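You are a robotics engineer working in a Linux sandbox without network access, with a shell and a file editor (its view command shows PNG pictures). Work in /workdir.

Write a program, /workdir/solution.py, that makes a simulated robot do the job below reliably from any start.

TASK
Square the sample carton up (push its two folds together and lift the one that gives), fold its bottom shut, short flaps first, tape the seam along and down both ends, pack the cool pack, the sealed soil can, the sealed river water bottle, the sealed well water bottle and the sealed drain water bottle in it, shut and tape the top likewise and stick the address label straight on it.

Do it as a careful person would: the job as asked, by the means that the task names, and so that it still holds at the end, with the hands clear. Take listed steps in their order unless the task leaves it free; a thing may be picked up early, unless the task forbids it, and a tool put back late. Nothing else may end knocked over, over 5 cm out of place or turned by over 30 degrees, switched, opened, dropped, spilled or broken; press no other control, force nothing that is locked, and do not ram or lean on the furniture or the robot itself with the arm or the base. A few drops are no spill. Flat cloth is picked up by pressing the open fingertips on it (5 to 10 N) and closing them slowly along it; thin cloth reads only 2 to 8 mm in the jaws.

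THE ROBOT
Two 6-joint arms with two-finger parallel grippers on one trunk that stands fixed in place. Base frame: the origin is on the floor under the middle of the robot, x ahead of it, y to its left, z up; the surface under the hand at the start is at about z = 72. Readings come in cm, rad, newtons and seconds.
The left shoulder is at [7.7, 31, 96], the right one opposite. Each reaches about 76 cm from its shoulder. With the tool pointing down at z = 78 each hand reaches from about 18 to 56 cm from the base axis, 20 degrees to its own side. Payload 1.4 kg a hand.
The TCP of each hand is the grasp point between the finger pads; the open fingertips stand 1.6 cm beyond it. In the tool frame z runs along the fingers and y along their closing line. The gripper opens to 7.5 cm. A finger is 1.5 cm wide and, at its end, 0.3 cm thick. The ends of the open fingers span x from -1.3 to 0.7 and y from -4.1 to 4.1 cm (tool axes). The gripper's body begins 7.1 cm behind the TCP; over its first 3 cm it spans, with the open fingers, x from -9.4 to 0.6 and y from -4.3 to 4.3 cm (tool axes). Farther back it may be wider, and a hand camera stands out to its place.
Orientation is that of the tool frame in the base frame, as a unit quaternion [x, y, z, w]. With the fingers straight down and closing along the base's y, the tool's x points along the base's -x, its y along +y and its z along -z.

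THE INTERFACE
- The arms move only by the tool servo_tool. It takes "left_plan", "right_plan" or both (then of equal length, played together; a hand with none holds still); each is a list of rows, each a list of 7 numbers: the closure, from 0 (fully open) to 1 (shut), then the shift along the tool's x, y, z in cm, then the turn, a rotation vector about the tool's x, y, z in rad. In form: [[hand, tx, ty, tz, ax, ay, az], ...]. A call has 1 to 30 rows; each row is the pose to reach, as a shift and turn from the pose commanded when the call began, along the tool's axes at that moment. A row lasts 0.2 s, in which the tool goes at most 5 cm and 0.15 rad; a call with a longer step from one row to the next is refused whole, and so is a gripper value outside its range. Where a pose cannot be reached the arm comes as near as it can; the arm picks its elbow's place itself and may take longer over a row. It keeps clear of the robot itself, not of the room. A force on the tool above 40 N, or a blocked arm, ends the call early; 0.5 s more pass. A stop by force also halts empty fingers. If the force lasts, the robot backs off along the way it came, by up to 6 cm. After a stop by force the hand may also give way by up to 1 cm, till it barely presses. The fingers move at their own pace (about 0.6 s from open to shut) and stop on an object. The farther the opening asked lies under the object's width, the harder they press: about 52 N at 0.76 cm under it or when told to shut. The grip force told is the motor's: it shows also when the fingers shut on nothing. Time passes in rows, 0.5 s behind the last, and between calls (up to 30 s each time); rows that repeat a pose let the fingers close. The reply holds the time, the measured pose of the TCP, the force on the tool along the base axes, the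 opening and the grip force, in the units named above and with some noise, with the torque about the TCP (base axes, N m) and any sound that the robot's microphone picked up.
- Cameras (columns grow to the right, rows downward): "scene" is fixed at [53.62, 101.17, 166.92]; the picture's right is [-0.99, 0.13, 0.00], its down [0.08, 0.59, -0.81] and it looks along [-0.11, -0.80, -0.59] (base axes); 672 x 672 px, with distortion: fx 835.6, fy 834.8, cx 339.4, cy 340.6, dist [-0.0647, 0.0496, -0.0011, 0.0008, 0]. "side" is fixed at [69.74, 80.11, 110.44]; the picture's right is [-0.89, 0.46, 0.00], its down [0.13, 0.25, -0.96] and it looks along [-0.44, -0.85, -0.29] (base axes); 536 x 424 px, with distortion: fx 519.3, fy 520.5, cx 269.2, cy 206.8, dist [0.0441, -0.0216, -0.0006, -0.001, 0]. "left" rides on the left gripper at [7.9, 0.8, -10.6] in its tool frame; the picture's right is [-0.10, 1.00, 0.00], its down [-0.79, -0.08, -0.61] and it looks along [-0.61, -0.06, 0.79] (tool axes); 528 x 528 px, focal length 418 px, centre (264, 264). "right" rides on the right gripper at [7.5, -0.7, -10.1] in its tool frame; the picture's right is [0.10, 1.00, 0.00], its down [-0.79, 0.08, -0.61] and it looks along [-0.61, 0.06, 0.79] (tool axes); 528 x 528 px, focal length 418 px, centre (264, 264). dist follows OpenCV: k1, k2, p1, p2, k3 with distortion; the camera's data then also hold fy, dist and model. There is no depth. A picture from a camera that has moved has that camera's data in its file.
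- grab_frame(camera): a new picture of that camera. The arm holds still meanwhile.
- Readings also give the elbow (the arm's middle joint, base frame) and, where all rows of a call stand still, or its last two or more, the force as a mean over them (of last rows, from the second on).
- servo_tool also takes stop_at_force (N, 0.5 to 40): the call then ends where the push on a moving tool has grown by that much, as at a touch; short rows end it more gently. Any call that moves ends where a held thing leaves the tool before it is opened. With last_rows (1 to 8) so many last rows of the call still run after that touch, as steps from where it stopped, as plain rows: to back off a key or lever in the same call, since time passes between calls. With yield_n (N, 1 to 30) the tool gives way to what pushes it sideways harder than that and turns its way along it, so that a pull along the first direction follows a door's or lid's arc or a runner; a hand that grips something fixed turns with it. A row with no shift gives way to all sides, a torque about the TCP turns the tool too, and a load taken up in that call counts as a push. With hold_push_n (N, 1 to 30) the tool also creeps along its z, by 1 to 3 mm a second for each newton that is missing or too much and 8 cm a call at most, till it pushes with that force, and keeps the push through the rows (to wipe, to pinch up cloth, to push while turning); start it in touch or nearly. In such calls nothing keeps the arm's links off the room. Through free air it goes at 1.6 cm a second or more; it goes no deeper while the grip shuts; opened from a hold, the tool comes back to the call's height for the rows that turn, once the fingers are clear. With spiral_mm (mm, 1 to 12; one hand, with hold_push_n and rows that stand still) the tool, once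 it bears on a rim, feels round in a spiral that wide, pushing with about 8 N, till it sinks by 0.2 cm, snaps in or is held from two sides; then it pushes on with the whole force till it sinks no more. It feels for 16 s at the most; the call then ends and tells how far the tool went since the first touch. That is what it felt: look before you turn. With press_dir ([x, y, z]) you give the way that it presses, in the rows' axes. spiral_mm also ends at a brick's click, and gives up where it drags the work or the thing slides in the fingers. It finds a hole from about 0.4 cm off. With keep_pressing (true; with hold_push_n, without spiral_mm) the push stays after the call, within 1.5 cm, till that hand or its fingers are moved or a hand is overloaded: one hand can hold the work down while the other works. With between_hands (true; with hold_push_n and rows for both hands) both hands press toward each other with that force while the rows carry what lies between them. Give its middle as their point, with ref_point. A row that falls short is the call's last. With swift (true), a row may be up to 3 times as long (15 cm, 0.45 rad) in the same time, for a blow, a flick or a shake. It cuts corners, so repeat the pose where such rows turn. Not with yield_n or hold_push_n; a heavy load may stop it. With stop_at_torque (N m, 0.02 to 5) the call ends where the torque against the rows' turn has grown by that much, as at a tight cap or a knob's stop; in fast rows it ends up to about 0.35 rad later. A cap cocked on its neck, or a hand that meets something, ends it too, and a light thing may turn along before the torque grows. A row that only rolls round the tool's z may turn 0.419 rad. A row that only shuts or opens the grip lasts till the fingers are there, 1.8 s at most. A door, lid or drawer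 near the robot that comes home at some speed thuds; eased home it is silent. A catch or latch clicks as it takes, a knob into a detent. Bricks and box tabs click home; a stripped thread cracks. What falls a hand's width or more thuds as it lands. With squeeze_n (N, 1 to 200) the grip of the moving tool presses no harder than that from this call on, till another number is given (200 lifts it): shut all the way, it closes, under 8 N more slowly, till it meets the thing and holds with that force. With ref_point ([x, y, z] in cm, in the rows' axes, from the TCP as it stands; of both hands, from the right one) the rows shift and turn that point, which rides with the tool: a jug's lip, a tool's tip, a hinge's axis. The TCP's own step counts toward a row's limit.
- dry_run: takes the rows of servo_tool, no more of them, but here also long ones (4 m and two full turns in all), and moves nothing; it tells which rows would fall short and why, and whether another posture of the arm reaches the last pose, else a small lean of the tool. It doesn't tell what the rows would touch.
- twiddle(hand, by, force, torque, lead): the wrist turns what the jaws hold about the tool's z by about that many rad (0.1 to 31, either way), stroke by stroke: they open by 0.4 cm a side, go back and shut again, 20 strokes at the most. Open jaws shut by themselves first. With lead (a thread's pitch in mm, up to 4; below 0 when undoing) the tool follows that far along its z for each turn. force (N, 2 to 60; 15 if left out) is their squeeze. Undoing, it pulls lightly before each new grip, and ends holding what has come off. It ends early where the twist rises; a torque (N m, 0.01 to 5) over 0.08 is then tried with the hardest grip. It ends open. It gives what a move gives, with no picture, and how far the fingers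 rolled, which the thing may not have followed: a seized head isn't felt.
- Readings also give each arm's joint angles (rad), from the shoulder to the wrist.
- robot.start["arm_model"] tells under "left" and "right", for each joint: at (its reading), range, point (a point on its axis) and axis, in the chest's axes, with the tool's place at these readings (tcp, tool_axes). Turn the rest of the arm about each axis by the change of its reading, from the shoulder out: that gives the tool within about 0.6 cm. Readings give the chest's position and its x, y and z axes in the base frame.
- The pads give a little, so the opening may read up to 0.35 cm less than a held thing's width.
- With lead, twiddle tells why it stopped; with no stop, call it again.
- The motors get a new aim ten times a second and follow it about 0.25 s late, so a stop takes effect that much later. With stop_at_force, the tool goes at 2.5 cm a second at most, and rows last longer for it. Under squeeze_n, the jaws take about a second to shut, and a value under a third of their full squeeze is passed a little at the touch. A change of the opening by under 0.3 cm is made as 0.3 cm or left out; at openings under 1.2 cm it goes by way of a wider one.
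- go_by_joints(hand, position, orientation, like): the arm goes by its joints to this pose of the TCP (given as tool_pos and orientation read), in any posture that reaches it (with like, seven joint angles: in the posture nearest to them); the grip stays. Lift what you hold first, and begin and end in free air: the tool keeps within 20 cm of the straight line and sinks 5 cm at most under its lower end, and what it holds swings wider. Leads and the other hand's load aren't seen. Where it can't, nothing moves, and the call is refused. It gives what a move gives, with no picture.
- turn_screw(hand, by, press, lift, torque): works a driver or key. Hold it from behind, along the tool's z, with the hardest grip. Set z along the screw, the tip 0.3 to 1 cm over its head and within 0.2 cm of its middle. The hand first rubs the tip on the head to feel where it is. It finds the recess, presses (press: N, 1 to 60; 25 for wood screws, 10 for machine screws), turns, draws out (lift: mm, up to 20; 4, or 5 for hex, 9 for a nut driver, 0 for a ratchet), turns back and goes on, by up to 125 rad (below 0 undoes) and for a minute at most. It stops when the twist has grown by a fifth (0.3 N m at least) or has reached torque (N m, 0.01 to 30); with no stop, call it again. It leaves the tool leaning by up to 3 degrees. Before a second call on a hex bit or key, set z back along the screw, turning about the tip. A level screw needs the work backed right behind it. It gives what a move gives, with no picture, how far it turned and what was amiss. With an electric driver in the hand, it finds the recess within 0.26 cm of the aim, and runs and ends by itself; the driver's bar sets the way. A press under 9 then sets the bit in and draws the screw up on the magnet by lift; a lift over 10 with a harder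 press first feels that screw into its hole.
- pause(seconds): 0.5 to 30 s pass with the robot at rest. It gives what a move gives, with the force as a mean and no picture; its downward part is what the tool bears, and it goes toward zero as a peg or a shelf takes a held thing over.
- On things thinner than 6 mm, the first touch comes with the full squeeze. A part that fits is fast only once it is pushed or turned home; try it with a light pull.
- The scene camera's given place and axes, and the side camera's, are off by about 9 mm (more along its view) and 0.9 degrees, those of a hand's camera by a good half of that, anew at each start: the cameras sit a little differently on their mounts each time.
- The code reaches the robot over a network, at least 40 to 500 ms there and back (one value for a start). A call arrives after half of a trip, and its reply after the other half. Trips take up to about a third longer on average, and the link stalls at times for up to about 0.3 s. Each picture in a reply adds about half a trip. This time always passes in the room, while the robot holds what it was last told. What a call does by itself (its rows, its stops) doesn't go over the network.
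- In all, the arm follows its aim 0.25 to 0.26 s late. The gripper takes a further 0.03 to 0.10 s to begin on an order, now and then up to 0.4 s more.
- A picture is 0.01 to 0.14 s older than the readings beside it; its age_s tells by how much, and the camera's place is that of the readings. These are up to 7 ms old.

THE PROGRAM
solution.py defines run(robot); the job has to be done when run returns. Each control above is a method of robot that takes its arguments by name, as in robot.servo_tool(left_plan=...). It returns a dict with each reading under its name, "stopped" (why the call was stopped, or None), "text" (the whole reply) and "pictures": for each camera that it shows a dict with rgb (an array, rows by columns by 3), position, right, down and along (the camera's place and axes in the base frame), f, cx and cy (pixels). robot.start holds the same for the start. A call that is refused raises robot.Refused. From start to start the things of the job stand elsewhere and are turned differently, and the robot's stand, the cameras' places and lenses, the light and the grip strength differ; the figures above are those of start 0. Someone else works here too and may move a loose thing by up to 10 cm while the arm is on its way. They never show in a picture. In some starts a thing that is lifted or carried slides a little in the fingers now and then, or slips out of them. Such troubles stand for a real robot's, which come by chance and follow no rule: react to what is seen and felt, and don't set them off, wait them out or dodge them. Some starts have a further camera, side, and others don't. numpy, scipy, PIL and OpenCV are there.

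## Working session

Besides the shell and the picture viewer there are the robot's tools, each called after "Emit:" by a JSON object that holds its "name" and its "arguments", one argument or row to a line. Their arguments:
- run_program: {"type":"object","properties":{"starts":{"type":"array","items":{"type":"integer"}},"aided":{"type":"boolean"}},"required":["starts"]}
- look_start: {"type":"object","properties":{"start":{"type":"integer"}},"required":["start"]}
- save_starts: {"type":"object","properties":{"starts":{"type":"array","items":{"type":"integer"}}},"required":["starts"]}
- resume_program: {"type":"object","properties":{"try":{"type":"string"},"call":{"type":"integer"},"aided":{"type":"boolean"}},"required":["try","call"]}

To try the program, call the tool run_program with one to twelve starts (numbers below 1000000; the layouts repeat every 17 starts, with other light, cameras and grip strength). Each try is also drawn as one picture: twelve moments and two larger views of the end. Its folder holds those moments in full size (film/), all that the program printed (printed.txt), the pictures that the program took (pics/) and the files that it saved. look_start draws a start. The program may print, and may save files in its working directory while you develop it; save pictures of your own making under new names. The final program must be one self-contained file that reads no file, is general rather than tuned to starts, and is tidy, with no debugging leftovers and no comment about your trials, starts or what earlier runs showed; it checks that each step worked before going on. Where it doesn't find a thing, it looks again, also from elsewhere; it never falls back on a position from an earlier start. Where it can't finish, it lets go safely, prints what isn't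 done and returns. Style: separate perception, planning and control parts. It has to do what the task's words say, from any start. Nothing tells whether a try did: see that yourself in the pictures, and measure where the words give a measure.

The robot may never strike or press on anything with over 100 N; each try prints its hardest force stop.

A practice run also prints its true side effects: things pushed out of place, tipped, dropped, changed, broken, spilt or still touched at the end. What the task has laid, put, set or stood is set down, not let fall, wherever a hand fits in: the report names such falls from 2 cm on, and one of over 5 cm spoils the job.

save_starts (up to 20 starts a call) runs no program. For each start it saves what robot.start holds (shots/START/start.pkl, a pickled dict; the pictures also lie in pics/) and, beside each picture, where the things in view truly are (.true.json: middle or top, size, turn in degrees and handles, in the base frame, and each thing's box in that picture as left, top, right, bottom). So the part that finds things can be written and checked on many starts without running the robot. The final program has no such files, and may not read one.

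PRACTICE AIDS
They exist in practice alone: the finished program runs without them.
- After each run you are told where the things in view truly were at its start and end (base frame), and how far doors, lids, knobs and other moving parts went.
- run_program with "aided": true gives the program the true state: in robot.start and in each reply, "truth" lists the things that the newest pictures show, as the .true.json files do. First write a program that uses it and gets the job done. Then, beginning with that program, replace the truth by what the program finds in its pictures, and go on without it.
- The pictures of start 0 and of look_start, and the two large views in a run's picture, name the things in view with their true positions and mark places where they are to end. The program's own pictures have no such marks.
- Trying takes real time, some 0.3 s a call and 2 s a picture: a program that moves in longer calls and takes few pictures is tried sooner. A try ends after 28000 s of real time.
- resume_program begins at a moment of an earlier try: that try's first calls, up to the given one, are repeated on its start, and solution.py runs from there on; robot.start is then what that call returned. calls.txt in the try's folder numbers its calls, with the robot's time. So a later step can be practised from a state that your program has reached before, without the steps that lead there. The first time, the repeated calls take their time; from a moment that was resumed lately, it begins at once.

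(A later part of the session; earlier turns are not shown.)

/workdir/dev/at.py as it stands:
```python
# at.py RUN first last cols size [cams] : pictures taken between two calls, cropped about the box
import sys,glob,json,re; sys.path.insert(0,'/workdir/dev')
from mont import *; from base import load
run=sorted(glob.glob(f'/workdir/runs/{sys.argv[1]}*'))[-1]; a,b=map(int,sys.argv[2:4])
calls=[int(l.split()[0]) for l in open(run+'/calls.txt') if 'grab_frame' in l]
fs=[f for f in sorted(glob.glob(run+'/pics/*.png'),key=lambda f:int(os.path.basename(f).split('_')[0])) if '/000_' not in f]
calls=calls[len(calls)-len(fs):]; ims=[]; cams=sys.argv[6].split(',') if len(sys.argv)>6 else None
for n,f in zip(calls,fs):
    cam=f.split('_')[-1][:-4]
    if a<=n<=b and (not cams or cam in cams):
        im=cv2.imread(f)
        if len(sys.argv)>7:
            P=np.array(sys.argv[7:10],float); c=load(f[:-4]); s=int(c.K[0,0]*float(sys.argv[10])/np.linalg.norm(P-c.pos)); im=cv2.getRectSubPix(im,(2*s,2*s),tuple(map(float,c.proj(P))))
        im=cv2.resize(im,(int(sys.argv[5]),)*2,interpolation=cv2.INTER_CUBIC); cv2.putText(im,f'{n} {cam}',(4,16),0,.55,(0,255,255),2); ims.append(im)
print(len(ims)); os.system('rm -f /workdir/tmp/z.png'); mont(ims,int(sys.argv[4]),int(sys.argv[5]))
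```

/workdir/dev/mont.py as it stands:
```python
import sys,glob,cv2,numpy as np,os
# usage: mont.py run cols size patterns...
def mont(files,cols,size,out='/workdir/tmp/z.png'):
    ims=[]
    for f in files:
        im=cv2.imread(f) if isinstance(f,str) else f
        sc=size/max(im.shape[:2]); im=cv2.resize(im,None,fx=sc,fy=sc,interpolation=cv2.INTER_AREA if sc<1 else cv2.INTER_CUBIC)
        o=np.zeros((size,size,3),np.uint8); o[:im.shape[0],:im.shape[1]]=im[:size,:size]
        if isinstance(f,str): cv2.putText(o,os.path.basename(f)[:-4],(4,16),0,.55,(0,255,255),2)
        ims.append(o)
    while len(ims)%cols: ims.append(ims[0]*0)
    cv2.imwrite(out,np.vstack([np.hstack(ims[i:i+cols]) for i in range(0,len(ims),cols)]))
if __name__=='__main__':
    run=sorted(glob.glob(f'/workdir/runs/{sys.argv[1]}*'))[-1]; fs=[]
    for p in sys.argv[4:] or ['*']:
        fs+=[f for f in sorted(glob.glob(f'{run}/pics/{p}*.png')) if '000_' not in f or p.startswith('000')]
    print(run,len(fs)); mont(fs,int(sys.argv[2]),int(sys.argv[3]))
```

Emit:
{"name": "run_program", "arguments": {
  "starts": [17,18,20,22],
  "aided": true
}}

```text
start 17: the program ran to its end; ended at 489 s after 244 calls; force stops 0; side effects: none; picture: runs/123_start17/film.png
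truly, at the start (base frame, cm): sample carton middle [33.1, -17.5, 72.2], turned -135.0 degrees; cool pack middle [42.3, 8.6, 73.2], turned 6.0 degrees; sample carton inside top [29.9, -14.4, 80.3], turned -135.0 degrees; sealed soil can middle [56.1, 17.0, 73.6], turned 168.0 degrees; sealed river water bottle middle [47.8, 19.6, 75.8], turned -160.0 degrees; sealed well water bottle middle [51.8, 4.6, 75.8], turned -162.0 degrees; sealed drain water bottle middle [63.6, 8.0, 75.8], turned 31.0 degrees; address label middle [61.7, -6.6, 79.5], turned -135.0 degrees; sample carton left wall middle [35.6, -15.1, 72.8], turned to 2.0 degrees (shut 90.0, open 0.0); sample carton left bottom flap middle [29.4, -8.9, 72.8], turned to 0.0 degrees (shut 90.0, open 0.0); sample carton front bottom flap middle [26.6, -11.1, 72.2], turned to 0.0 degrees (shut 90.0, open 0.0); sample carton left top flap middle [41.8, -21.2, 72.8], turned to 0.0 degrees (shut 90.0, open 0.0); sample carton front top flap middle [39.5, -24.0, 72.2], turned to 0.0 degrees (shut 90.0, open 0.0); sample carton back wall middle [21.8, -28.8, 73.1], turned to 178.0 degrees (shut 90.0, open 0.0); sample carton back bottom flap middle [15.3, -22.4, 73.1], turned to 0.0 degrees (shut 90.0, open 0.0); sample carton back top flap middle [28.2, -35.3, 73.1], turned to 0.0 degrees (shut 90.0, open 0.0)
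truly, at the end (base frame, cm): sample carton middle [38.6, -8.0, 72.2], turned -60.0 degrees; cool pack middle [69.0, -31.6, 73.2], turned 21.0 degrees; sample carton inside top [34.8, -10.3, 80.3], turned -60.0 degrees; sealed soil can middle [56.1, 17.0, 73.6], turned 168.0 degrees; sealed river water bottle middle [47.8, 19.6, 75.8], turned -160.0 degrees; sealed well water bottle middle [48.1, 10.7, 75.8], turned -162.0 degrees; sealed drain water bottle middle [63.6, 8.0, 75.8], turned 31.0 degrees; address label middle [61.7, -6.6, 79.5], turned -135.0 degrees; carton leaflet middle [31.6, -64.1, 85.3], turned -135.0 degrees
truly, parts that move: sample carton left wall turns from 90 (shut) to 0 (open) degrees: 2 at the start, 2 to 2 on the way, 2 at the end; sample carton left bottom flap turns from 90 (shut) to 0 (open) degrees: 0 at the start, 0 to 0 on the way, 0 at the end; sample carton front bottom flap turns from 90 (shut) to 0 (open) degrees: 0 at the start, 0 to 0.1 on the way, 0.1 at the end; sample carton left top flap turns from 90 (shut) to 0 (open) degrees: 0 at the start, 0 to 0 on the way, 0 at the end; sample carton front top flap turns from 90 (shut) to 0 (open) degrees: 0 at the start, 0 to 0 on the way, 0 at the end; sample carton back wall turns from 90 (shut) to 0 (open) degrees: 178 at the start, 178 to 178 on the way, 178 at the end; sample carton back bottom flap turns from 90 (shut) to 0 (open) degrees: 0 at the start, 0 to 0 on the way, 0 at the end; sample carton back top flap turns from 90 (shut) to 0 (open) degrees: 0 at the start, 0 to 0.5 on the way, 0.5 at the end

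start 18: the program ran to its end; ended at 274 s after 108 calls; force stops 0; side effects: pk gun was pushed out of place; picture: runs/123_start18/film.png
truly, at the start (base frame, cm): sample carton middle [25.0, -15.9, 72.2], turned -125.0 degrees; cool pack middle [39.7, 9.2, 73.2], turned 52.0 degrees; sample carton inside top [21.4, -13.4, 80.3], turned -125.0 degrees; sealed soil can middle [53.3, 19.9, 73.6], turned -119.0 degrees; sealed river water bottle middle [32.0, 12.6, 75.8], turned 25.0 degrees; sealed well water bottle middle [35.2, -3.2, 75.8], turned 62.0 degrees; sealed drain water bottle middle [46.5, -6.7, 75.8], turned 28.0 degrees; address label middle [50.0, 6.5, 79.5], turned -146.0 degrees; sample carton left top flap middle [34.2, -18.0, 72.8], turned to 0.0 degrees (shut 90.0, open 0.0); sample carton front top flap middle [32.6, -21.1, 72.2], turned to 0.0 degrees (shut 90.0, open 0.0); sample carton left wall middle [27.0, -13.0, 72.8], turned to 2.0 degrees (shut 90.0, open 0.0); sample carton back top flap middle [23.5, -34.3, 73.1], turned to 0.0 degrees (shut 90.0, open 0.0); sample carton left bottom flap middle [19.8, -8.1, 72.8], turned to 0.0 degrees (shut 90.0, open 0.0); sample carton back wall middle [15.9, -29.1, 73.1], turned to 178.0 degrees (shut 90.0, open 0.0); sample carton front bottom flap middle [17.5, -10.7, 72.2], turned to 0.0 degrees (shut 90.0, open 0.0); sample carton back bottom flap middle [8.4, -23.9, 73.1], turned to 0.0 degrees (shut 90.0, open 0.0)
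truly, at the end (base frame, cm): sample carton middle [25.0, -15.9, 72.2], turned -125.0 degrees; cool pack middle [39.7, 9.2, 73.2], turned 52.0 degrees; sample carton inside top [21.4, -13.4, 80.3], turned -125.0 degrees; sealed soil can middle [53.3, 19.9, 73.6], turned -119.0 degrees; sealed river water bottle middle [32.0, 12.6, 75.8], turned 25.0 degrees; sealed well water bottle middle [35.2, -3.2, 75.8], turned 62.0 degrees; sealed drain water bottle middle [46.5, -6.7, 75.8], turned 28.0 degrees; address label middle [50.0, 6.5, 79.5], turned -146.0 degrees; carton leaflet middle [28.6, -58.8, 85.3], turned -135.0 degrees; sample carton back top flap middle [23.5, -34.3, 73.1], turned to 0.0 degrees (shut 90.0, open 0.0)
truly, parts that move: sample carton left top flap turns from 90 (shut) to 0 (open) degrees: 0 at the start, 0 to 0 on the way, 0 at the end; sample carton front top flap turns from 90 (shut) to 0 (open) degrees: 0 at the start, 0 to 0 on the way, 0 at the end; sample carton left wall turns from 90 (shut) to 0 (open) degrees: 2 at the start, 2 to 2 on the way, 2 at the end; sample carton back top flap turns from 90 (shut) to 0 (open) degrees: 0 at the start, 0 to 0 on the way, 0 at the end; sample carton left bottom flap turns from 90 (shut) to 0 (open) degrees: 0 at the start, 0 to 0 on the way, 0 at the end; sample carton back wall turns from 90 (shut) to 0 (open) degrees: 178 at the start, 178 to 178 on the way, 178 at the end; sample carton front bottom flap turns from 90 (shut) to 0 (open) degrees: 0 at the start, 0 to 0 on the way, 0 at the end; sample carton back bottom flap turns from 90 (shut) to 0 (open) degrees: 0 at the start, 0 to 0 on the way, 0 at the end

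start 20: the program ran to its end; ended at 1398 s after 596 calls; force stops 0; side effects: none; picture: runs/123_start20/film.png
truly, at the start (base frame, cm): sample carton middle [24.7, -11.0, 72.2], turned -143.0 degrees; cool pack middle [38.9, 5.0, 73.2], turned 77.0 degrees; sample carton inside top [22.0, -7.4, 80.3], turned -143.0 degrees; sealed soil can middle [51.6, 17.6, 73.6], turned -55.0 degrees; sealed river water bottle middle [50.0, -3.5, 75.8], turned 24.0 degrees; sealed well water bottle middle [56.8, 5.3, 75.8], turned -70.0 degrees; sealed drain water bottle middle [64.6, 8.0, 75.8], turned -101.0 degrees; address label middle [56.8, -11.4, 79.5], turned -133.0 degrees; sample carton left top flap middle [32.7, -15.9, 72.8], turned to 0.0 degrees (shut 90.0, open 0.0); sample carton left wall middle [27.5, -8.9, 72.8], turned to 2.0 degrees (shut 90.0, open 0.0); sample carton front top flap middle [30.1, -18.3, 72.2], turned to 0.0 degrees (shut 90.0, open 0.0); sample carton left bottom flap middle [22.2, -1.9, 72.8], turned to 0.0 degrees (shut 90.0, open 0.0); sample carton front bottom flap middle [19.2, -3.7, 72.2], turned to 0.0 degrees (shut 90.0, open 0.0); sample carton back wall middle [11.8, -20.6, 73.1], turned to 178.0 degrees (shut 90.0, open 0.0); sample carton back top flap middle [17.3, -27.9, 73.1], turned to 0.0 degrees (shut 90.0, open 0.0); sample carton back bottom flap middle [6.4, -13.3, 73.1], turned to 0.0 degrees (shut 90.0, open 0.0)
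truly, at the end (base frame, cm): sample carton middle [44.4, -14.3, 77.2], turned -60.0 degrees; cool pack middle [38.2, -18.8, 73.9], turned -60.0 degrees; sample carton inside top [37.3, -18.4, 72.8], turned -60.0 degrees; sealed soil can middle [37.5, -18.4, 76.7], turned 24.0 degrees; sealed river water bottle middle [32.6, -10.7, 76.5], turned -177.0 degrees; sealed well water bottle middle [42.0, -26.7, 76.5], turned -130.0 degrees; sealed drain water bottle middle [32.5, -21.9, 76.1], turned 78.0 degrees; address label middle [56.8, -11.4, 79.5], turned -133.0 degrees; sample carton left top flap middle [33.8, -12.0, 82.1], turned to 87.7 degrees (shut 90.0, open 0.0); sample carton left wall middle [31.6, -8.5, 77.2], turned to 88.1 degrees (shut 90.0, open 0.0); sample carton back top flap middle [30.4, -23.0, 86.4], turned to -1.4 degrees (shut 90.0, open 0.0); sample carton back wall middle [30.5, -22.9, 77.2], turned to 91.9 degrees (shut 90.0, open 0.0); sample carton left bottom flap middle [33.8, -12.0, 72.5], turned to 89.7 degrees (shut 90.0, open 0.0); sample carton front top flap middle [42.8, -15.3, 85.9], turned to 27.4 degrees (shut 90.0, open 0.0); sample carton back bottom flap middle [34.0, -20.9, 72.2], turned to 90.0 degrees (shut 90.0, open 0.0); sample carton right top flap middle [41.2, -25.3, 82.6], turned to 81.0 degrees (shut 90.0, open 0.0)
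truly, parts that move: sample carton left top flap turns from 90 (shut) to 0 (open) degrees: 0 at the start, -0.8 to 109.9 on the way, 87.7 at the end; sample carton left wall turns from 90 (shut) to 0 (open) degrees: 2 at the start, 2 to 121.3 on the way, 88.1 at the end; sample carton front top flap turns from 90 (shut) to 0 (open) degrees: 0 at the start, -1.6 to 60.5 on the way, 27.4 at the end; sample carton left bottom flap turns from 90 (shut) to 0 (open) degrees: 0 at the start, 0 to 154.6 on the way, 89.7 at the end; sample carton front bottom flap turns from 90 (shut) to 0 (open) degrees: 0 at the start, -4.2 to 90.3 on the way, 90 at the end; sample carton back wall turns from 90 (shut) to 0 (open) degrees: 178 at the start, 58.7 to 178 on the way, 91.9 at the end; sample carton back top flap turns from 90 (shut) to 0 (open) degrees: 0 at the start, -5.4 to 1.5 on the way, -1.4 at the end; sample carton back bottom flap turns from 90 (shut) to 0 (open) degrees: 0 at the start, -5.6 to 90.3 on the way, 90 at the end

start 22: the program ran to its end; ended at 558 s after 253 calls; force stops 0; side effects: pk gun was pushed out of place; picture: runs/123_start22/film.png
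truly, at the start (base frame, cm): sample carton middle [28.4, -18.5, 72.2], turned -131.0 degrees; cool pack middle [40.5, 4.5, 73.2], turned 42.0 degrees; sample carton inside top [25.0, -15.6, 80.3], turned -131.0 degrees; sealed soil can middle [43.3, 16.9, 73.6], turned -41.0 degrees; sealed river water bottle middle [43.6, -6.6, 75.8], turned -33.0 degrees; sealed well water bottle middle [51.0, 10.0, 75.8], turned 111.0 degrees; sealed drain water bottle middle [49.2, 23.2, 75.8], turned 48.0 degrees; address label middle [61.1, -0.7, 79.5], turned -171.0 degrees; sample carton left wall middle [30.7, -15.9, 72.8], turned to 2.0 degrees (shut 90.0, open 0.0); sample carton left bottom flap middle [24.1, -10.1, 72.8], turned to 0.0 degrees (shut 90.0, open 0.0); sample carton front bottom flap middle [21.5, -12.5, 72.2], turned to 0.0 degrees (shut 90.0, open 0.0); sample carton left top flap middle [37.3, -21.6, 72.8], turned to 0.0 degrees (shut 90.0, open 0.0); sample carton front top flap middle [35.2, -24.5, 72.2], turned to 0.0 degrees (shut 90.0, open 0.0); sample carton back wall middle [17.9, -30.6, 73.1], turned to 178.0 degrees (shut 90.0, open 0.0); sample carton back bottom flap middle [11.0, -24.6, 73.1], turned to 0.0 degrees (shut 90.0, open 0.0); sample carton back top flap middle [24.7, -36.6, 73.1], turned to 0.0 degrees (shut 90.0, open 0.0)
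truly, at the end (base frame, cm): sample carton middle [35.2, -5.3, 72.2], turned -54.0 degrees; cool pack middle [63.6, 12.0, 73.2], turned -19.0 degrees; sample carton inside top [31.6, -7.9, 80.4], turned -54.0 degrees; sealed soil can middle [43.3, 16.9, 73.6], turned -41.0 degrees; sealed river water bottle middle [55.2, 22.1, 75.8], turned 8.0 degrees; sealed well water bottle middle [51.2, 18.2, 75.8], turned 152.0 degrees; sealed drain water bottle middle [49.2, 23.2, 75.8], turned 48.0 degrees; address label middle [61.1, -0.7, 79.5], turned -171.0 degrees; carton leaflet middle [28.5, -61.0, 85.3], turned -134.0 degrees
truly, parts that move: sample carton left wall turns from 90 (shut) to 0 (open) degrees: 2 at the start, 2 to 2 on the way, 2 at the end; sample carton left bottom flap turns from 90 (shut) to 0 (open) degrees: 0 at the start, 0 to 0 on the way, 0 at the end; sample carton front bottom flap turns from 90 (shut) to 0 (open) degrees: 0 at the start, 0 to 0.1 on the way, 0.1 at the end; sample carton left top flap turns from 90 (shut) to 0 (open) degrees: 0 at the start, 0 to 0 on the way, 0 at the end; sample carton front top flap turns from 90 (shut) to 0 (open) degrees: 0 at the start, 0 to 0.1 on the way, 0.1 at the end; sample carton back wall turns from 90 (shut) to 0 (open) degrees: 178 at the start, 178 to 178 on the way, 178 at the end; sample carton back bottom flap turns from 90 (shut) to 0 (open) degrees: 0 at the start, 0 to 0.6 on the way, 0.5 at the end; sample carton back top flap turns from 90 (shut) to 0 (open) degrees: 0 at the start, 0 to 0.5 on the way, 0.5 at the end
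```

```bash
cd /workdir; dev/summ 123; sed -n '/checkpoint .* 1 find/,$p' runs/123_start18/log.txt | cut -c1-200 | head -70
```

```text
--- 123_start17: 1@43 2@89 2@236 end@244 
Setback while trying to square the carton up: nothing was felt
Setback while trying to square the carton up: nothing was felt
Setback while trying to square the carton up: nothing was felt
Setback while trying to square the carton up: nothing was felt
== checkpoint 236 2 square the carton up FAILED cpu=6 t=473
Not done: square the carton up; stand it up; fold the short bottom flaps; fold the long bottom flaps; tape the bottom; turn the box over; pack the sam
--- 123_start18: 1@43 1@103 end@108 
Setback while trying to make room: no room to work in
Setback while trying to make room: no room to work in
Setback while trying to make room: no room to work in
Setback while trying to make room: no room to work in
== checkpoint 103 1 make room FAILED cpu=34 t=257
Not done: make room; square the carton up; stand it up; fold the short bottom flaps; fold the long bottom flaps; tape the bottom; turn the box over; p
--- 123_start20: 1@45 2@128 3@166 4@180 5@244 6@273 7@365 8@395 9@512 10@547 10@592 end@596 
Setback while trying to fold the long top flaps: left hand out of reach, approached as far as the arm can
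Setback while trying to fold the long top flaps: no room for the hand
Setback while trying to fold the long top flaps: left hand out of reach, approached as far as the arm can
Setback while trying to fold the long top flaps: left hand out of reach, approached as far as the arm can
== checkpoint 592 10 fold the long top flaps FAILED cpu=1 t=1395
Not done: fold the long top flaps; tape the top; take the label; stick the label on; put the tape gun back
--- 123_start22: 1@43 2@98 2@244 end@253 
Setback while trying to square the carton up: nothing was felt
Setback while trying to square the carton up: stopped in row 4 (right hand): the arm was blocked; the commanded pose is now the measured one
Setback while trying to square the carton up: nothing was felt
Setback while trying to square the carton up: nothing was felt
== checkpoint 244 2 square the carton up FAILED cpu=7 t=538
Not done: square the carton up; stand it up; fold the short bottom flaps; fold the long bottom flaps; tape the bottom; turn the box over; pack the sam
== checkpoint 43 1 find everything on the table  cpu=13 t=104
#45 look_at:2332 R 11,-54,91 e0.0,0.1,-0.1 a0 g7.5 
   find tape gun [  1.5 -47.6 326.6] err [ 0.4 -0.4  1.6] [0.7, 0.51]
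#47 grasp_gun:2919 R 10,-57,81 e-0.1,0.2,-0.0 a0 g4.6 
#48 grasp_gun:2919 R 10,-58,81 e-0.1,0.2,-0.1 a0 g4.6 
#51 descend:752 R 10,-59,76 e-0.0,0.1,-0.0 a1 g4.6 
#52 descend:754 R 10,-59,75 e-0.0,0.1,0.0 a1 g4.6 
#53 grasp_gun:2923 R 10,-59,75 e-0.1,0.1,-0.0 a0 g2.3 
#54 shift_gun:2936 R 7,-59,75 e-0.0,0.2,-0.0 a1 g2.3 
#55 release_gun:2930 R 7,-59,75 e-0.1,0.1,-0.0 a0 g4.6 
#56 release_gun:2931 R 7,-59,82 e-0.1,-0.0,-0.1 a0 g4.6 
#58 look_at:2332 R -2,-50,96 e-0.1,0.1,-0.0 a0 g7.5 
   find tape gun [ -4.1 -52.1 345.5] err [ 0.9 -0.7  1.5] [0.72, 0.59]
Setback while trying to make room: no room to work in
#61 let_go:3264 L 36,52,111 e-0.3,0.3,0.4 a1 g7.5 | R -2,-50,96 e-0.1,0.0,0.0 a0 g7.5 
#62 withdraw:2297 R -2,-50,96 e-0.1,0.0,-0.0 a0 g7.5 
#63 withdraw:2297 L 36,52,111 e-0.3,0.3,0.4 a1 g7.5 
#64 park:2282 R 37,-51,111 e0.1,0.1,-0.7 a1 g7.5 
#66 look_at:2332 L 12,-9,102 e-0.2,-0.0,-0.1 a0 g7.5 
   box  [  24.3  -16.1 -124.3    1.2   -0.     0.    -0.9    1.3] err [-0.7 -0.2  0.7 -0.8 -0.   0.  -0.9  1.3] (np.float64(0.90625), 2)
#69 look_at:2332 L 15,-11,103 e0.0,0.1,0.1 a0 g7.5 
   find carton [  24.1  -15.8 -124.3] err [-0.9  0.1  0.7] [0.66, 1.0]
#72 look_at:2332 R 3,-51,93 e0.0,0.0,-0.0 a0 g7.5 
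   find tape gun [ -4.4 -52.1 345.4] err [ 0.6 -0.7  1.4] [0.74, 0.46]
Setback while trying to make room: no room to work in
#75 let_go:3264 L 15,-11,103 e0.0,0.0,0.1 a0 g7.5 | R 3,-51,93 e0.0,0.1,-0.0 a0 g7.5 
#76 withdraw:2297 R 3,-51,93 e0.0,0.1,-0.1 a0 g7.5 
#77 withdraw:2297 L 15,-11,103 e0.0,0.0,0.1 a1 g7.5 
#78 park:2282 L 37,51,111 e-0.2,0.3,-0.3 a1 g7.5 
#79 park:2282 R 37,-51,111 e0.0,0.1,-0.4 a1 g7.5 
#81 look_at:2332 L 17,-6,104 e-0.2,0.0,-0.0 a0 g7.5 
   box  [  24.1  -15.9 -123.7    2.3   -0.    -0.    -0.7    0.7] err [-0.9 -0.   1.3  0.3 -0.  -0.  -0.7  0.7] (np.float64(0.9678714859437751), 2)
#84 look_at:2332 R 22,-32,92 e0.1,0.1,0.0 a0 g7.5 
   find carton [  24.6  -16.  -123.1] err [-0.4 -0.1  1.9] [0.66, 1.04]
#87 look_at:2332 R 6,-56,89 e-0.0,0.2,-0.1 a0 g7.5 
   find tape gun [ -4.4 -51.8 345. ] err [ 0.6 -0.4  1. ] [0.96, 0.42]
Setback while trying to make room: no room to work in
#90 let_go:3264 L 17,-6,104 e-0.2,0.0,-0.1 a1 g7.5 | R 6,-56,89 e-0.1,0.2,-0.1 a0 g7.5 
#91 withdraw:2297 R 6,-56,89 e-0.1,0.2,-0.1 a0 g7.5 
#92 withdraw:2297 L 17,-6,104 e-0.2,0.1,-0.1 a1 g7.5 
#93 park:2282 L 37,51,111 e-0.1,0.1,-0.2 a0 g7.5 
#94 park:2282 R 37,-51,111 e0.2,-0.1,-0.0 a0 g7.5 
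#96 look_at:2332 R 23,-31,93 e0.0,0.1,0.1 a0 g7.5 
   box  [  24.6  -16.  -123.4    1.2    0.    -0.    -2.5    1.7] err [-0.4 -0.1  1.6 -0.8  0.  -0.  -2.5  1.7] (np.float64(0.9925093632958801), 2)
#99 look_at:2332 R 21,-28,94 e-0.2,-0.0,-0.2 a1 g7.5 
   find carton [  24.7  -16.1 -123. ] err [-0.3 -0.2  2. ] [0.67, 1.04]
#102 look_at:2332 R 6,-54,94 e-0.2,0.1,-0.1 a0 g7.5 
   find tape gun [ -4.3 -51.8 345.1] err [ 0.7 -0.4  1.1] [0.99, 0.49]
Setback while trying to make room: no room to work in
   off
== checkpoint 103 1 make room FAILED cpu=34 t=257
#105 let_go:3264 L 37,51,111 e-0.2,0.2,0.1 a0 g7.5 | R 6,-54,94 e-0.2,0.2,-0.1 a0 g7.5 
#106 withdraw:2297 R 6,-54,94 e-0.2,0.2,-0.1 a0 g7.5 
#107 withdraw:2297 L 37,51,111 e-0.2,0.2,0.1 a0 g7.5 
#108 park:2282 R 37,-51,111 e0.1,0.1,-0.4 a1 g7.5 
Not done: make room; square the carton up; stand it up; fold the short bottom flaps; fold the long bottom flaps; tape the bottom; turn the box over; pack the samples; fold the short top flaps; fold th
== checkpoint 108 end t=274
```

```bash
cd /workdir; sed -n '/checkpoint .* 2 make/,/Setback/p' runs/123_start17/log.txt | cut -c1-200 | tail -32; sed -n '/    def descend/,$p' src/c_control.py; sed -n '/checkpoint .* 2 make/,/Setback/p' runs/123_start22/log.txt | cut -c1-200 | tail -22
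```

```text
#91 approach:2291 L 39,-12,78 e-0.1,-0.1,0.1 a0 g0.0 
   T [33.1, -17.5, 72.2] yaw -135 tilt 0 | Bw=178 Lw=2
#92 approach:2291 R 31,-34,78 e0.0,0.1,0.0 a0 g0.0 
#96 slide_flat:2619 L 39,-12,74 e-0.2,-0.1,0.1 a0 g0.0 | R 31,-34,74 e-0.1,0.2,0.1 a0 g0.0 
#97 slide_flat:2620 L 39,-12,73 e-0.2,-0.0,0.3 a1 g0.0 F0,0,-4 | R 31,-34,73 e-0.1,0.2,0.2 a1 g0.0 F0,0,-4 
#98 slide_flat:2621 L 32,-2,73 e0.4,-0.4,0.3 a1 g0.0 F1,-2,-4 | R 52,-14,73 e1.1,-0.0,0.1 a2 g0.0 F2,1,-4 
   T [38.7, -8.1, 72.2] yaw -60 tilt 0 |
#99 slide_flat:2621 L 32,-2,73 e0.4,-0.5,0.3 a1 g0.0 F1,-2,-4 | R 52,-14,73 e1.1,-0.0,0.2 a2 g0.0 F2,1,-4 
#100 slide_flat:2623 L 32,-2,80 e-0.1,0.0,-0.2 a1 g0.0 | R 52,-14,80 e-0.1,-0.2,-0.3 a1 g0.0 
#102 look_at:2332 R 39,-27,99 e0.2,-0.1,0.2 a1 g7.5 
   find carton [ 37.8  -8.5 -60.4] err [-0.8 -0.5 -0.4] [0.9, 1.01]
#104 approach:2291 L 31,4,76 e-0.1,0.1,-0.0 a1 g0.0 
#105 approach:2291 R 52,-34,76 e0.1,-0.3,0.1 a0 g0.0 
#109 prise_flat:2653 L 31,3,73 e-0.1,-0.1,0.0 a0 g0.0 | R 52,-34,73 e0.2,-0.3,0.4 a1 g0.0 
   T [38.6, -8.0, 72.2] yaw -60 tilt 0 | Rw=2
#110 prise_flat:2654 L 31,3,71 e-0.1,-0.2,0.8 a2 g0.0 | R 52,-34,71 e0.2,-0.2,2.3 a0 g0.0  the right forearm leant on something, up to 16 N
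#111 prise_flat:2656 L 31,3,72 e0.0,-0.1,0.4 a1 g0.0 | R 52,-34,75 e-0.4,0.0,-0.6 a2 g0.0  the right forearm leant on something, up to 16 N
#112 skim:760 R 52,-34,75 e-0.1,-0.1,-0.3 a1 g0.0 
#113 skim:760 R 52,-34,75 e-0.4,0.1,-0.6 a1 g0.0 
#114 skim:760 R 52,-33,75 e-0.3,0.2,-0.5 a1 g0.0 
#115 skim:760 R 52,-33,75 e-0.3,0.1,-0.5 a1 g0.0 
#116 skim:760 R 51,-32,75 e-0.3,0.2,-0.5 a1 g0.0 
#117 skim:760 R 51,-32,75 e-0.3,0.2,-0.5 a1 g0.0 
#118 skim:760 R 51,-31,75 e-0.3,0.1,-0.5 a1 g0.0 
#119 skim:760 R 50,-31,75 e-0.4,0.2,-0.5 a1 g0.0 
#120 skim:760 R 50,-30,75 e-0.2,0.2,-0.4 a1 g0.0 
#121 skim:760 R 50,-30,75 e-0.2,0.1,-0.5 a1 g0.0 
#122 skim:760 R 49,-29,75 e-0.2,0.1,-0.4 a1 g0.0 
#123 skim:760 R 49,-28,75 e-0.2,0.1,-0.4 a1 g0.0 
#124 skim:760 R 49,-28,75 e-0.2,0.1,-0.4 a1 g0.0 
#125 skim:760 R 49,-27,75 e-0.3,0.2,-0.4 a1 g0.0 
Setback while trying to square the carton up: nothing was felt
    def descend(self, hand, *way):
        """Come down to a target that lies close over something hard."""
        self.move(1.2, **{hand: [*way[:-1], way[-1].raised(1.4)]})
        self.settle(hand, within=0.4)
        self.move(CREEP, **{hand: way[-1]})

    def skim(self, hand, start, way):
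        """Go a level way in short steps, keeping the height closely, till something holds the hand back."""
        trim = 0.0
        for distance in np.arange(0, norm(way), 0.6):
            self.move(CREEP, **{hand: start.shifted(distance * unit(way) + trim * Z)})
            if self.lag(hand) @ unit(way) < -0.7:
                return
            trim -= 0.7 * (self.lag(hand)[2] + trim)
        raise Setback('nothing was felt')

    def commands(self, hand, path):
        """The poses to ask for so that the soft arm comes to the path's targets."""
        arm, path = self.arms[hand], [self.targets[hand]] + path
        rots = np.array([target.rot for target in path])
        q, leeway = arm.solve(np.array([target.pos for target in path]), rots)
        if leeway.min() < min(leeway[0], 0) - 0.15:
            raise Setback('a way is out of reach')
        wrench = np.array([target.wrench for target in path]) + self.loads[hand].wrench(rots)
        drags = [self.drag[hand]]
        for step in np.diff(q, axis=0):
            drags.append(np.clip(drags[-1] + step / math.radians(0.4), -1, 1))
        self.drag[hand], drags = drags[-1], np.array(drags)
        q += arm.torques(q, wrench) / STIFFNESS + STICTION * drags + self.droop[hand] - arm.bending(q, wrench, drags)
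        return list(zip(*arm.pose(np.clip(q[1:], JOINT_LOW + 0.01, JOINT_HIGH - 0.01))))

    def play(self, paths, options=None):
        """Send each hand's targets as rows; a row is split where its command would step too far."""
        wanted = {hand: self.commands(hand, path) for hand, path in paths.items()}
        now, rows = {hand: self.command[hand] for hand in paths}, []
        for index in range(len(next(iter(paths.values())))):
            steps = {hand: (wanted[hand][index][0] - pos, to_rotvec(rot.T @ wanted[hand][index][1]))
                     for hand, (pos, rot) in now.items()}
            parts = math.ceil(max(1, *(max(norm(shift) / self.ROW_SHIFT, norm(twist) / self.ROW_TURN)
                                       for shift, twist in steps.values())))
            for share in np.arange(1, parts + 1) / parts:
                rows.append({hand: (pos + share * steps[hand][0], rot @ from_rotvec(share * steps[hand][1]),
                                    paths[hand][index]) for hand, (pos, rot) in now.items()})
            now = {hand: wanted[hand][index] for hand in paths}
        for first in range(0, len(rows), self.CALL_ROWS):
            self.send(rows[first:first + self.CALL_ROWS], options or {})

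    def send(self, rows, options):
        plans = {}
        for hand in rows[0]:
            origin, axes = self.command[hand]
            plans[hand + '_plan'] = [
                [float(np.clip(1 - target.gap / FULL_GAP, 0, 1)), *((pos - origin) @ axes).tolist(),
                 *to_rotvec(axes.T @ rot).tolist()] for pos, rot, target in (row[hand] for row in rows)]
        reply = self.call('servo_tool', **plans, **options)
        for hand, (pos, rot, target) in rows[-1].items():
            self.command[hand], self.targets[hand] = (pos, rot), target
        trouble = reply['stopped'] or next((key for key in reply if 'out of reach' in key), None)
        if trouble:
            for hand in HANDS if reply['stopped'] else rows[-1]:
                self.command[hand] = self.read_pose(hand)
                self.adopt(hand)
            raise Stopped(trouble)


   find carton [ 36.   -5.1 -55.2] err [ 0.8  0.2 -1.2] [0.93, 0.99]
#125 approach:2291 L 28,6,76 e-0.1,0.0,0.0 a0 g0.0 
#126 approach:2291 R 53,-29,76 e0.1,0.0,0.0 a0 g0.0 
#130 prise_flat:2653 L 28,6,73 e-0.1,-0.1,0.2 a0 g0.0 | R 53,-29,73 e0.7,-0.2,0.8 a2 g0.0  the right forearm leant on something, up to 4 N
   T [35.2, -5.3, 72.2] yaw -54 tilt 0 | Rw=2
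#131 prise_flat:2654 L 28,6,71 e-0.1,-0.2,0.7 a1 g0.0 | R 53,-29,71 e1.6,-0.3,2.2 a3 g0.0  the right forearm leant on something, up to 10 N
#132 prise_flat:2656 L 28,5,72 e0.2,-0.3,0.4 a1 g0.0 | R 53,-29,75 e0.3,-0.1,-0.4 a1 g0.0  the right forearm leant on something, up to 7 N
#133 skim:760 R 53,-29,74 e0.3,-0.1,-0.0 a1 g0.0 
#134 skim:760 R 53,-29,74 e0.4,-0.4,-0.2 a1 g0.0 
#135 skim:760 R 52,-28,75 e-0.3,0.2,-0.6 a1 g0.0 
#136 skim:760 R 52,-28,75 e-0.3,0.1,-0.5 a1 g0.0 
#137 skim:760 R 51,-27,75 e-0.3,0.2,-0.6 a1 g0.0 
#138 skim:760 R 51,-27,75 e-0.3,0.2,-0.5 a1 g0.0 
#139 skim:760 R 51,-26,75 e-0.4,0.1,-0.5 a1 g0.0 
#140 skim:760 R 50,-26,75 e-0.3,0.1,-0.6 a1 g0.0 
#141 skim:760 R 50,-25,75 e-0.3,0.2,-0.5 a1 g0.0 
#142 skim:760 R 50,-25,75 e-0.3,0.2,-0.6 a1 g0.0 
#143 skim:760 R 49,-25,75 e-0.3,0.1,-0.5 a1 g0.0 
#144 skim:760 R 49,-24,75 e-0.3,0.1,-0.5 a1 g0.0 
#145 skim:760 R 49,-24,75 e-0.3,0.1,-0.5 a1 g0.0 
#146 skim:760 R 48,-23,75 e-0.2,0.1,-0.5 a1 g0.0 
Setback while trying to square the carton up: nothing was felt
```

```bash
cd /workdir; python3 dev/at.py 123_start17 106 108 3 520; cat src/b_robot.py | head -75; sed -n '/^class Leaflet/,/^class /p' src/b_things.py
```

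```text
3
# =====================================================================================================
# Model of the robot
# =====================================================================================================

JOINT_LOW = np.array([-2.583, -1.536, 0.035, -1.536, 0.035, -2.059])
JOINT_HIGH = np.array([3.019, 2.059, 3.054, 1.536, 3.107, 2.059])
STIFFNESS = np.array([80, 80, 80, 10, 10, 10.0])                    # N m / rad
STICTION = np.radians([0.3, 0.55, 0.5, 0.35, 0.5, 0.45])            # how far a moving joint trails
FLEX = np.array([1, 1, 1, 3, 3, 3]) / 1000                          # rad / N m, unseen by the motors
PLAY = np.array([2.6, 2.6, 2.6, 2, 4.5, 4.5]) / 1000                # rad to either side, unseen too
UPPER_ARM, FOREARM, WRIST = 26.4, np.array([24.5, 0, 6.0]), 7.4
TCP = np.array([4.4, 0, 16.63])                                     # from the wrist, in tool axes
FULL_GAP = 7.5

# Spheres that cover the hand: x, y, z, radius. A finger's y counts from its pad.
FINGER = np.array([
    [0.1, 0.2, 1.15, 0.5], [-0.1, 0.3, 0.2, 0.75], [-1.4, 0.3, -0.3, 0.6], [-0.3, 0.5, -1.2, 1.0],
    [-2.4, 0.5, -1.4, 0.9], [-0.6, 0.9, -2.9, 1.4], [-3.0, 0.8, -3.0, 1.3], [-5.2, 0.8, -3.4, 1.1],
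    [-7.3, 1.0, -4.4, 1.1], [-0.8, 1.4, -5.0, 1.7], [-3.5, 1.4, -5.0, 1.7], [-6.2, 1.4, -5.4, 1.6],
    [-8.4, 1.5, -5.2, 1.3], [-0.9, 2.0, -6.6, 1.7], [-8.0, 2.0, -6.4, 1.6]])
PALM = np.array([[x, y, -7.6, 1.9] for x in (-1, -4.4, -7.8) for y in (-3, 0, 3)] + [
    [-8, 0, -10.3, 2], [-4.4, 0, -11, 3.1], [-4.4, 0, -14, 3.1], [-4.4, 0, -17, 3.3],
    [1, 0, -12.2, 0.9], [4.5, 0, -12.2, 0.9], [8.2, 0, -12, 1.9]])
HAND = np.vstack([FINGER, FINGER * [1, -1, 1, 1], PALM])
HAND_SIDE = np.r_[np.ones(len(FINGER)), -np.ones(len(FINGER)), np.zeros(len(PALM))]
RADII = np.r_[HAND[:, 3], 3.3, 3.3, 3.5, 4.0, [3.2] * 5, 4.5, [3.3] * 4]
WIDE_RADII = RADII + np.r_[np.zeros(len(HAND) + 3), [3.0] * 6, 5.0, np.zeros(4)]         # kept between the two arms
FROM_TIP = np.r_[norm(HAND[:, :3] - TIP), np.full(len(RADII) - len(HAND), 20.0)]

BEAM = Solid([3.8, 0, 82.4], [11.9, 43.3, 2.6])
TRUNK = [BEAM, Solid.post(0, 0, 6.5, 0, 85), Solid.post(-3.5, 0, 2.5, 85, 170)]
SHOULDERS = [Solid.post(6, y, 4.5, 85, 99) for y in (30, -30)]


def hand_spheres(pos, rot, gap):
    local = HAND[:, :3] + np.asarray(gap, float)[..., None, None] / 2 * HAND_SIDE[:, None] * Y
    return pos[..., None, :] + local @ np.swapaxes(rot, -1, -2)


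class Arm:
    """Kinematics of one arm. Methods take single postures or arrays of them."""

    def __init__(self, side):
        self.sign = -1 if side == LEFT else 1
        self.base = np.array([6.0, -30.0 * self.sign, 96.0])
        self.offset = np.zeros(6)            # true joint angles less their readings

    def chain(self, q):
        """Points on the six joint axes, the axes, the forearm's axes and the tool's."""
        yaw = spin(2, self.sign * q[..., 0])
        shoulder = self.base + 2 * yaw[..., 0]
        elbow = shoulder + UPPER_ARM * (yaw @ spin(1, q[..., 1]))[..., 2]
        forearm = yaw @ spin(1, q[..., 1] + q[..., 2] - math.pi / 2)
        knuckle = elbow + forearm @ FOREARM
        link = forearm @ spin(1, q[..., 3])
        wrist = knuckle + WRIST * link[..., 0]
        tool = (link @ spin(2, self.sign * (math.pi / 2 - q[..., 4])) @ spin(0, self.sign * q[..., 5])
                @ spin(1, math.pi / 2))
        points = np.stack([self.base + 0 * wrist, shoulder, elbow, knuckle, wrist, wrist], -2)
        axes = np.stack([self.sign * yaw[..., 2], yaw[..., 1], yaw[..., 1], yaw[..., 1],
                         -self.sign * link[..., 2], self.sign * tool[..., 2]], -2)
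        return points, axes, forearm, tool

    def pose(self, q):
        points, _, _, tool = self.chain(q)
        return points[..., 5, :] + tool @ TCP, tool

    def solve(self, pos, rot):
        """Joint angles for a pose, and how far (rad) they keep from the arm's limits."""
        d = pos - rot @ TCP - self.base
        yaw = np.arctan2(d[..., 1], d[..., 0])
        out = heading(np.degrees(yaw))
        x, y, z = (np.broadcast_to(rot[..., i], d.shape) for i in range(3))
        sideways = np.arcsin(np.clip((z * np.cross(Z, out)).sum(-1), -1, 1))
        dip = np.arctan2(-z[..., 2], (z * out).sum(-1))
class Leaflet(Thing):
    """The instruction card; it faces along -v and leans back."""

    WIDTH, FOOT, HEIGHT, LEAN = 21.0, 9.65, 26.5, 30

    def __init__(self):
        def face(us, height):
            v = height * sin(self.LEAN) / cos(self.LEAN) - self.FOOT
            return patch(us, (v, v), height, 4.0)

        across = -self.WIDTH, self.WIDTH
        pattern = [(face((-19, 19), height), {PALE, CARD, PLAIN}) for height in (2.0, 10.0, 20.0)] + [
            (patch((-19, 19), (-11.5, -11.5), 0.0, 4.0), {TABLE}),
            (np.vstack([patch((u, u), (-10, 2), 0.0, 3.0) for u in (-23, 23)]), {TABLE})]
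        pieces = [np.vstack([face(across, height)[[0, -1]] for height in (0, self.HEIGHT)]),
                  cuboid(across, (-self.FOOT, self.FOOT), (0.2,))]
        super().__init__('leaflet', pattern, [(pieces, {PALE, PLAIN}, {TABLE})],
                         [(across, (-self.FOOT, self.FOOT), (0, 0.4), 0), (across, (2, 7), (0, 19), 0)], 360)

    def solids(self, place=None):
        place, slope = place or self.place, self.HEIGHT / cos(self.LEAN) / 2
        rot = place.rot @ spin(0, math.radians(-self.LEAN))
        face = Solid(place.at(0, -self.FOOT) + rot @ [0, 0.3, slope], [self.WIDTH, 0.3, slope], rot)
        return super().solids(place) + [face]


LABEL_HEIGHT, LABEL_LENGTH = 7.5, 11.4


def make_feeder():
    """The feeder, placed by its label: the label's free end points along -v."""
    pattern = [(patch((-3, 3), (-5, 3), LABEL_HEIGHT), {PALE}),
               (patch((-3, 3), (4.7, 4.7), LABEL_HEIGHT), {BLUE, AZURE}),
               (np.vstack([patch((u, u), (0, 7), LABEL_HEIGHT) for u in (-4.9, 4.9)]), DULL),
               (patch((-3, 3), (7.2, 7.2), LABEL_HEIGHT), DULL)]
    outlines = [([cuboid((-3.8, 3.8), (-5.7, 5.7), (LABEL_HEIGHT,))], {PALE, BLUE, AZURE}, DULL | {TABLE})]
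    return Thing('address label', pattern, outlines, [((-6, 6), (-3.3, 8.5), (0, 7.5), 0)], 360)


GUN_MID = 2.9                                                       # height of the lying gun's middle plane
ROLLER, ROLL = np.array([14.15, -5.05, 0.0]), np.array([3.3, 0.9, 0.0])
ROLLER_RADIUS = 1.2
GUN_SPHERES = np.array(
    [[u, -1.7, 0, 1.9] for u in (-14, -11, -8, -5)]
    + [[*(ROLL + 3.2 * heading(angle) + side * Z), 2.3] for angle in range(0, 360, 45) for side in (-1, 1)]
    + [[u, v, side, 1.5] for u, v in (ROLLER[:2], (12.8, -3.2), (10.5, -3)) for side in (-1.6, 1.6)])


def make_gun():
    """The tape gun on its side; u runs from the handle to the head."""
    pattern = [(ring(*ROLL[:2], (1.5, 3.0), 5.3), {RED}), (ring(*ROLL[:2], (4.5, 4.7), 5.3), {CARD}),
               (patch((-14, -4.5), (-1.7, -1.7), 4.2, 1.0), {RED}), (ring(*ROLLER[:2], (0.5,), 5.0), DULL),
               (np.vstack([ring(*ROLLER[:2], (2.6,), 4.0)[[0, 6, 7]], ring(*ROLL[:2], (7.0,), 4.0)[1:4]]), {TABLE})]
    outlines = [([drum(*ROLL[:2], 3.75, (5.3,))], {RED}, {CARD}),
                ([cuboid((-15.2, -3.5), (-2.7, -0.7), (1.5, 4.3))], {RED}, {TABLE}),
                ([drum(*ROLL[:2], 5.35, (0.5, 5.3))], {CARD}, {TABLE}),
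                ([drum(*ROLLER[:2], ROLLER_RADIUS, (0.4, 5.4))], DULL, {TABLE, PALE})]
    blocks = [((-15.4, -2), (-2.8, -0.6), (0, 4.5), 0), ((3.3, 3.3), (0.9, 0.9), (0, 5.8), 5.35),
              ((8, 15.4), (-6.3, -1.5), (0, 5.6), 0)]
    return Thing('tape gun', pattern, outlines, blocks, 360)


HALF_LENGTH, HALF_WIDTH, BOARD = 11.7, 8.18, 0.36                   # of the walls' middle planes
FLAP, LONG_HINGE, SHORT_HINGE = 8.05, 5.07, 4.7                     # hinges: from the walls' middle
FLAT_ENDS, FLAT_SIDE = (-11.55, 27.6), LONG_HINGE + FLAP


def make_flat_carton():
    """The flat carton, placed by its lower long wall: folds at u = FLAT_ENDS, bottom flaps along -v."""
    inner = (FLAT_ENDS[0] + 1.5, FLAT_ENDS[1] - 1.5), (1.5 - FLAT_SIDE, FLAT_SIDE - 1.5)
    outer = (FLAT_ENDS[0] - 1.5, FLAT_ENDS[1] + 1.5), (-1.5 - FLAT_SIDE, FLAT_SIDE + 1.5)
    pattern = [(border(*inner, 1.0, 4.0), {CARD}), (border(*outer, 0.5, 4.0), SEEN - {CARD})]
    pieces = [cuboid(FLAT_ENDS, (-LONG_HINGE, LONG_HINGE), (0, 0.7)),
              cuboid((-11.3, 11.3), (-FLAT_SIDE, FLAT_SIDE), (0, 0.36)),
              cuboid((4.7, 27.3), (-FLAT_SIDE, FLAT_SIDE), (0.9, 1.25)),
              cuboid((-11.3, 27.3), (-12.75, 12.75), (0.4, 0.8))]
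    blocks = [(FLAT_ENDS, (-FLAT_SIDE, FLAT_SIDE), (0, 1.3), 0)]
    return Thing('carton', pattern, [(pieces, {CARD}, {TABLE, PLAIN, PALE})], blocks, 360)


RIGHT_END, FAR_SIDE, LEFT_END, NEAR_SIDE = SIDES = (0, 90, 180, 270)        # the walls, by the way they face


def panel(middle, along, normal, rise, low, high):
    """A sheet of board that reaches `along` to both sides and from low to high in the direction `rise`."""
    return Solid(middle + (low + high) / 2 * rise, [norm(along), BOARD / 2, (high - low) / 2],
                 np.array([unit(along), normal, rise]).T)


class Box:
```

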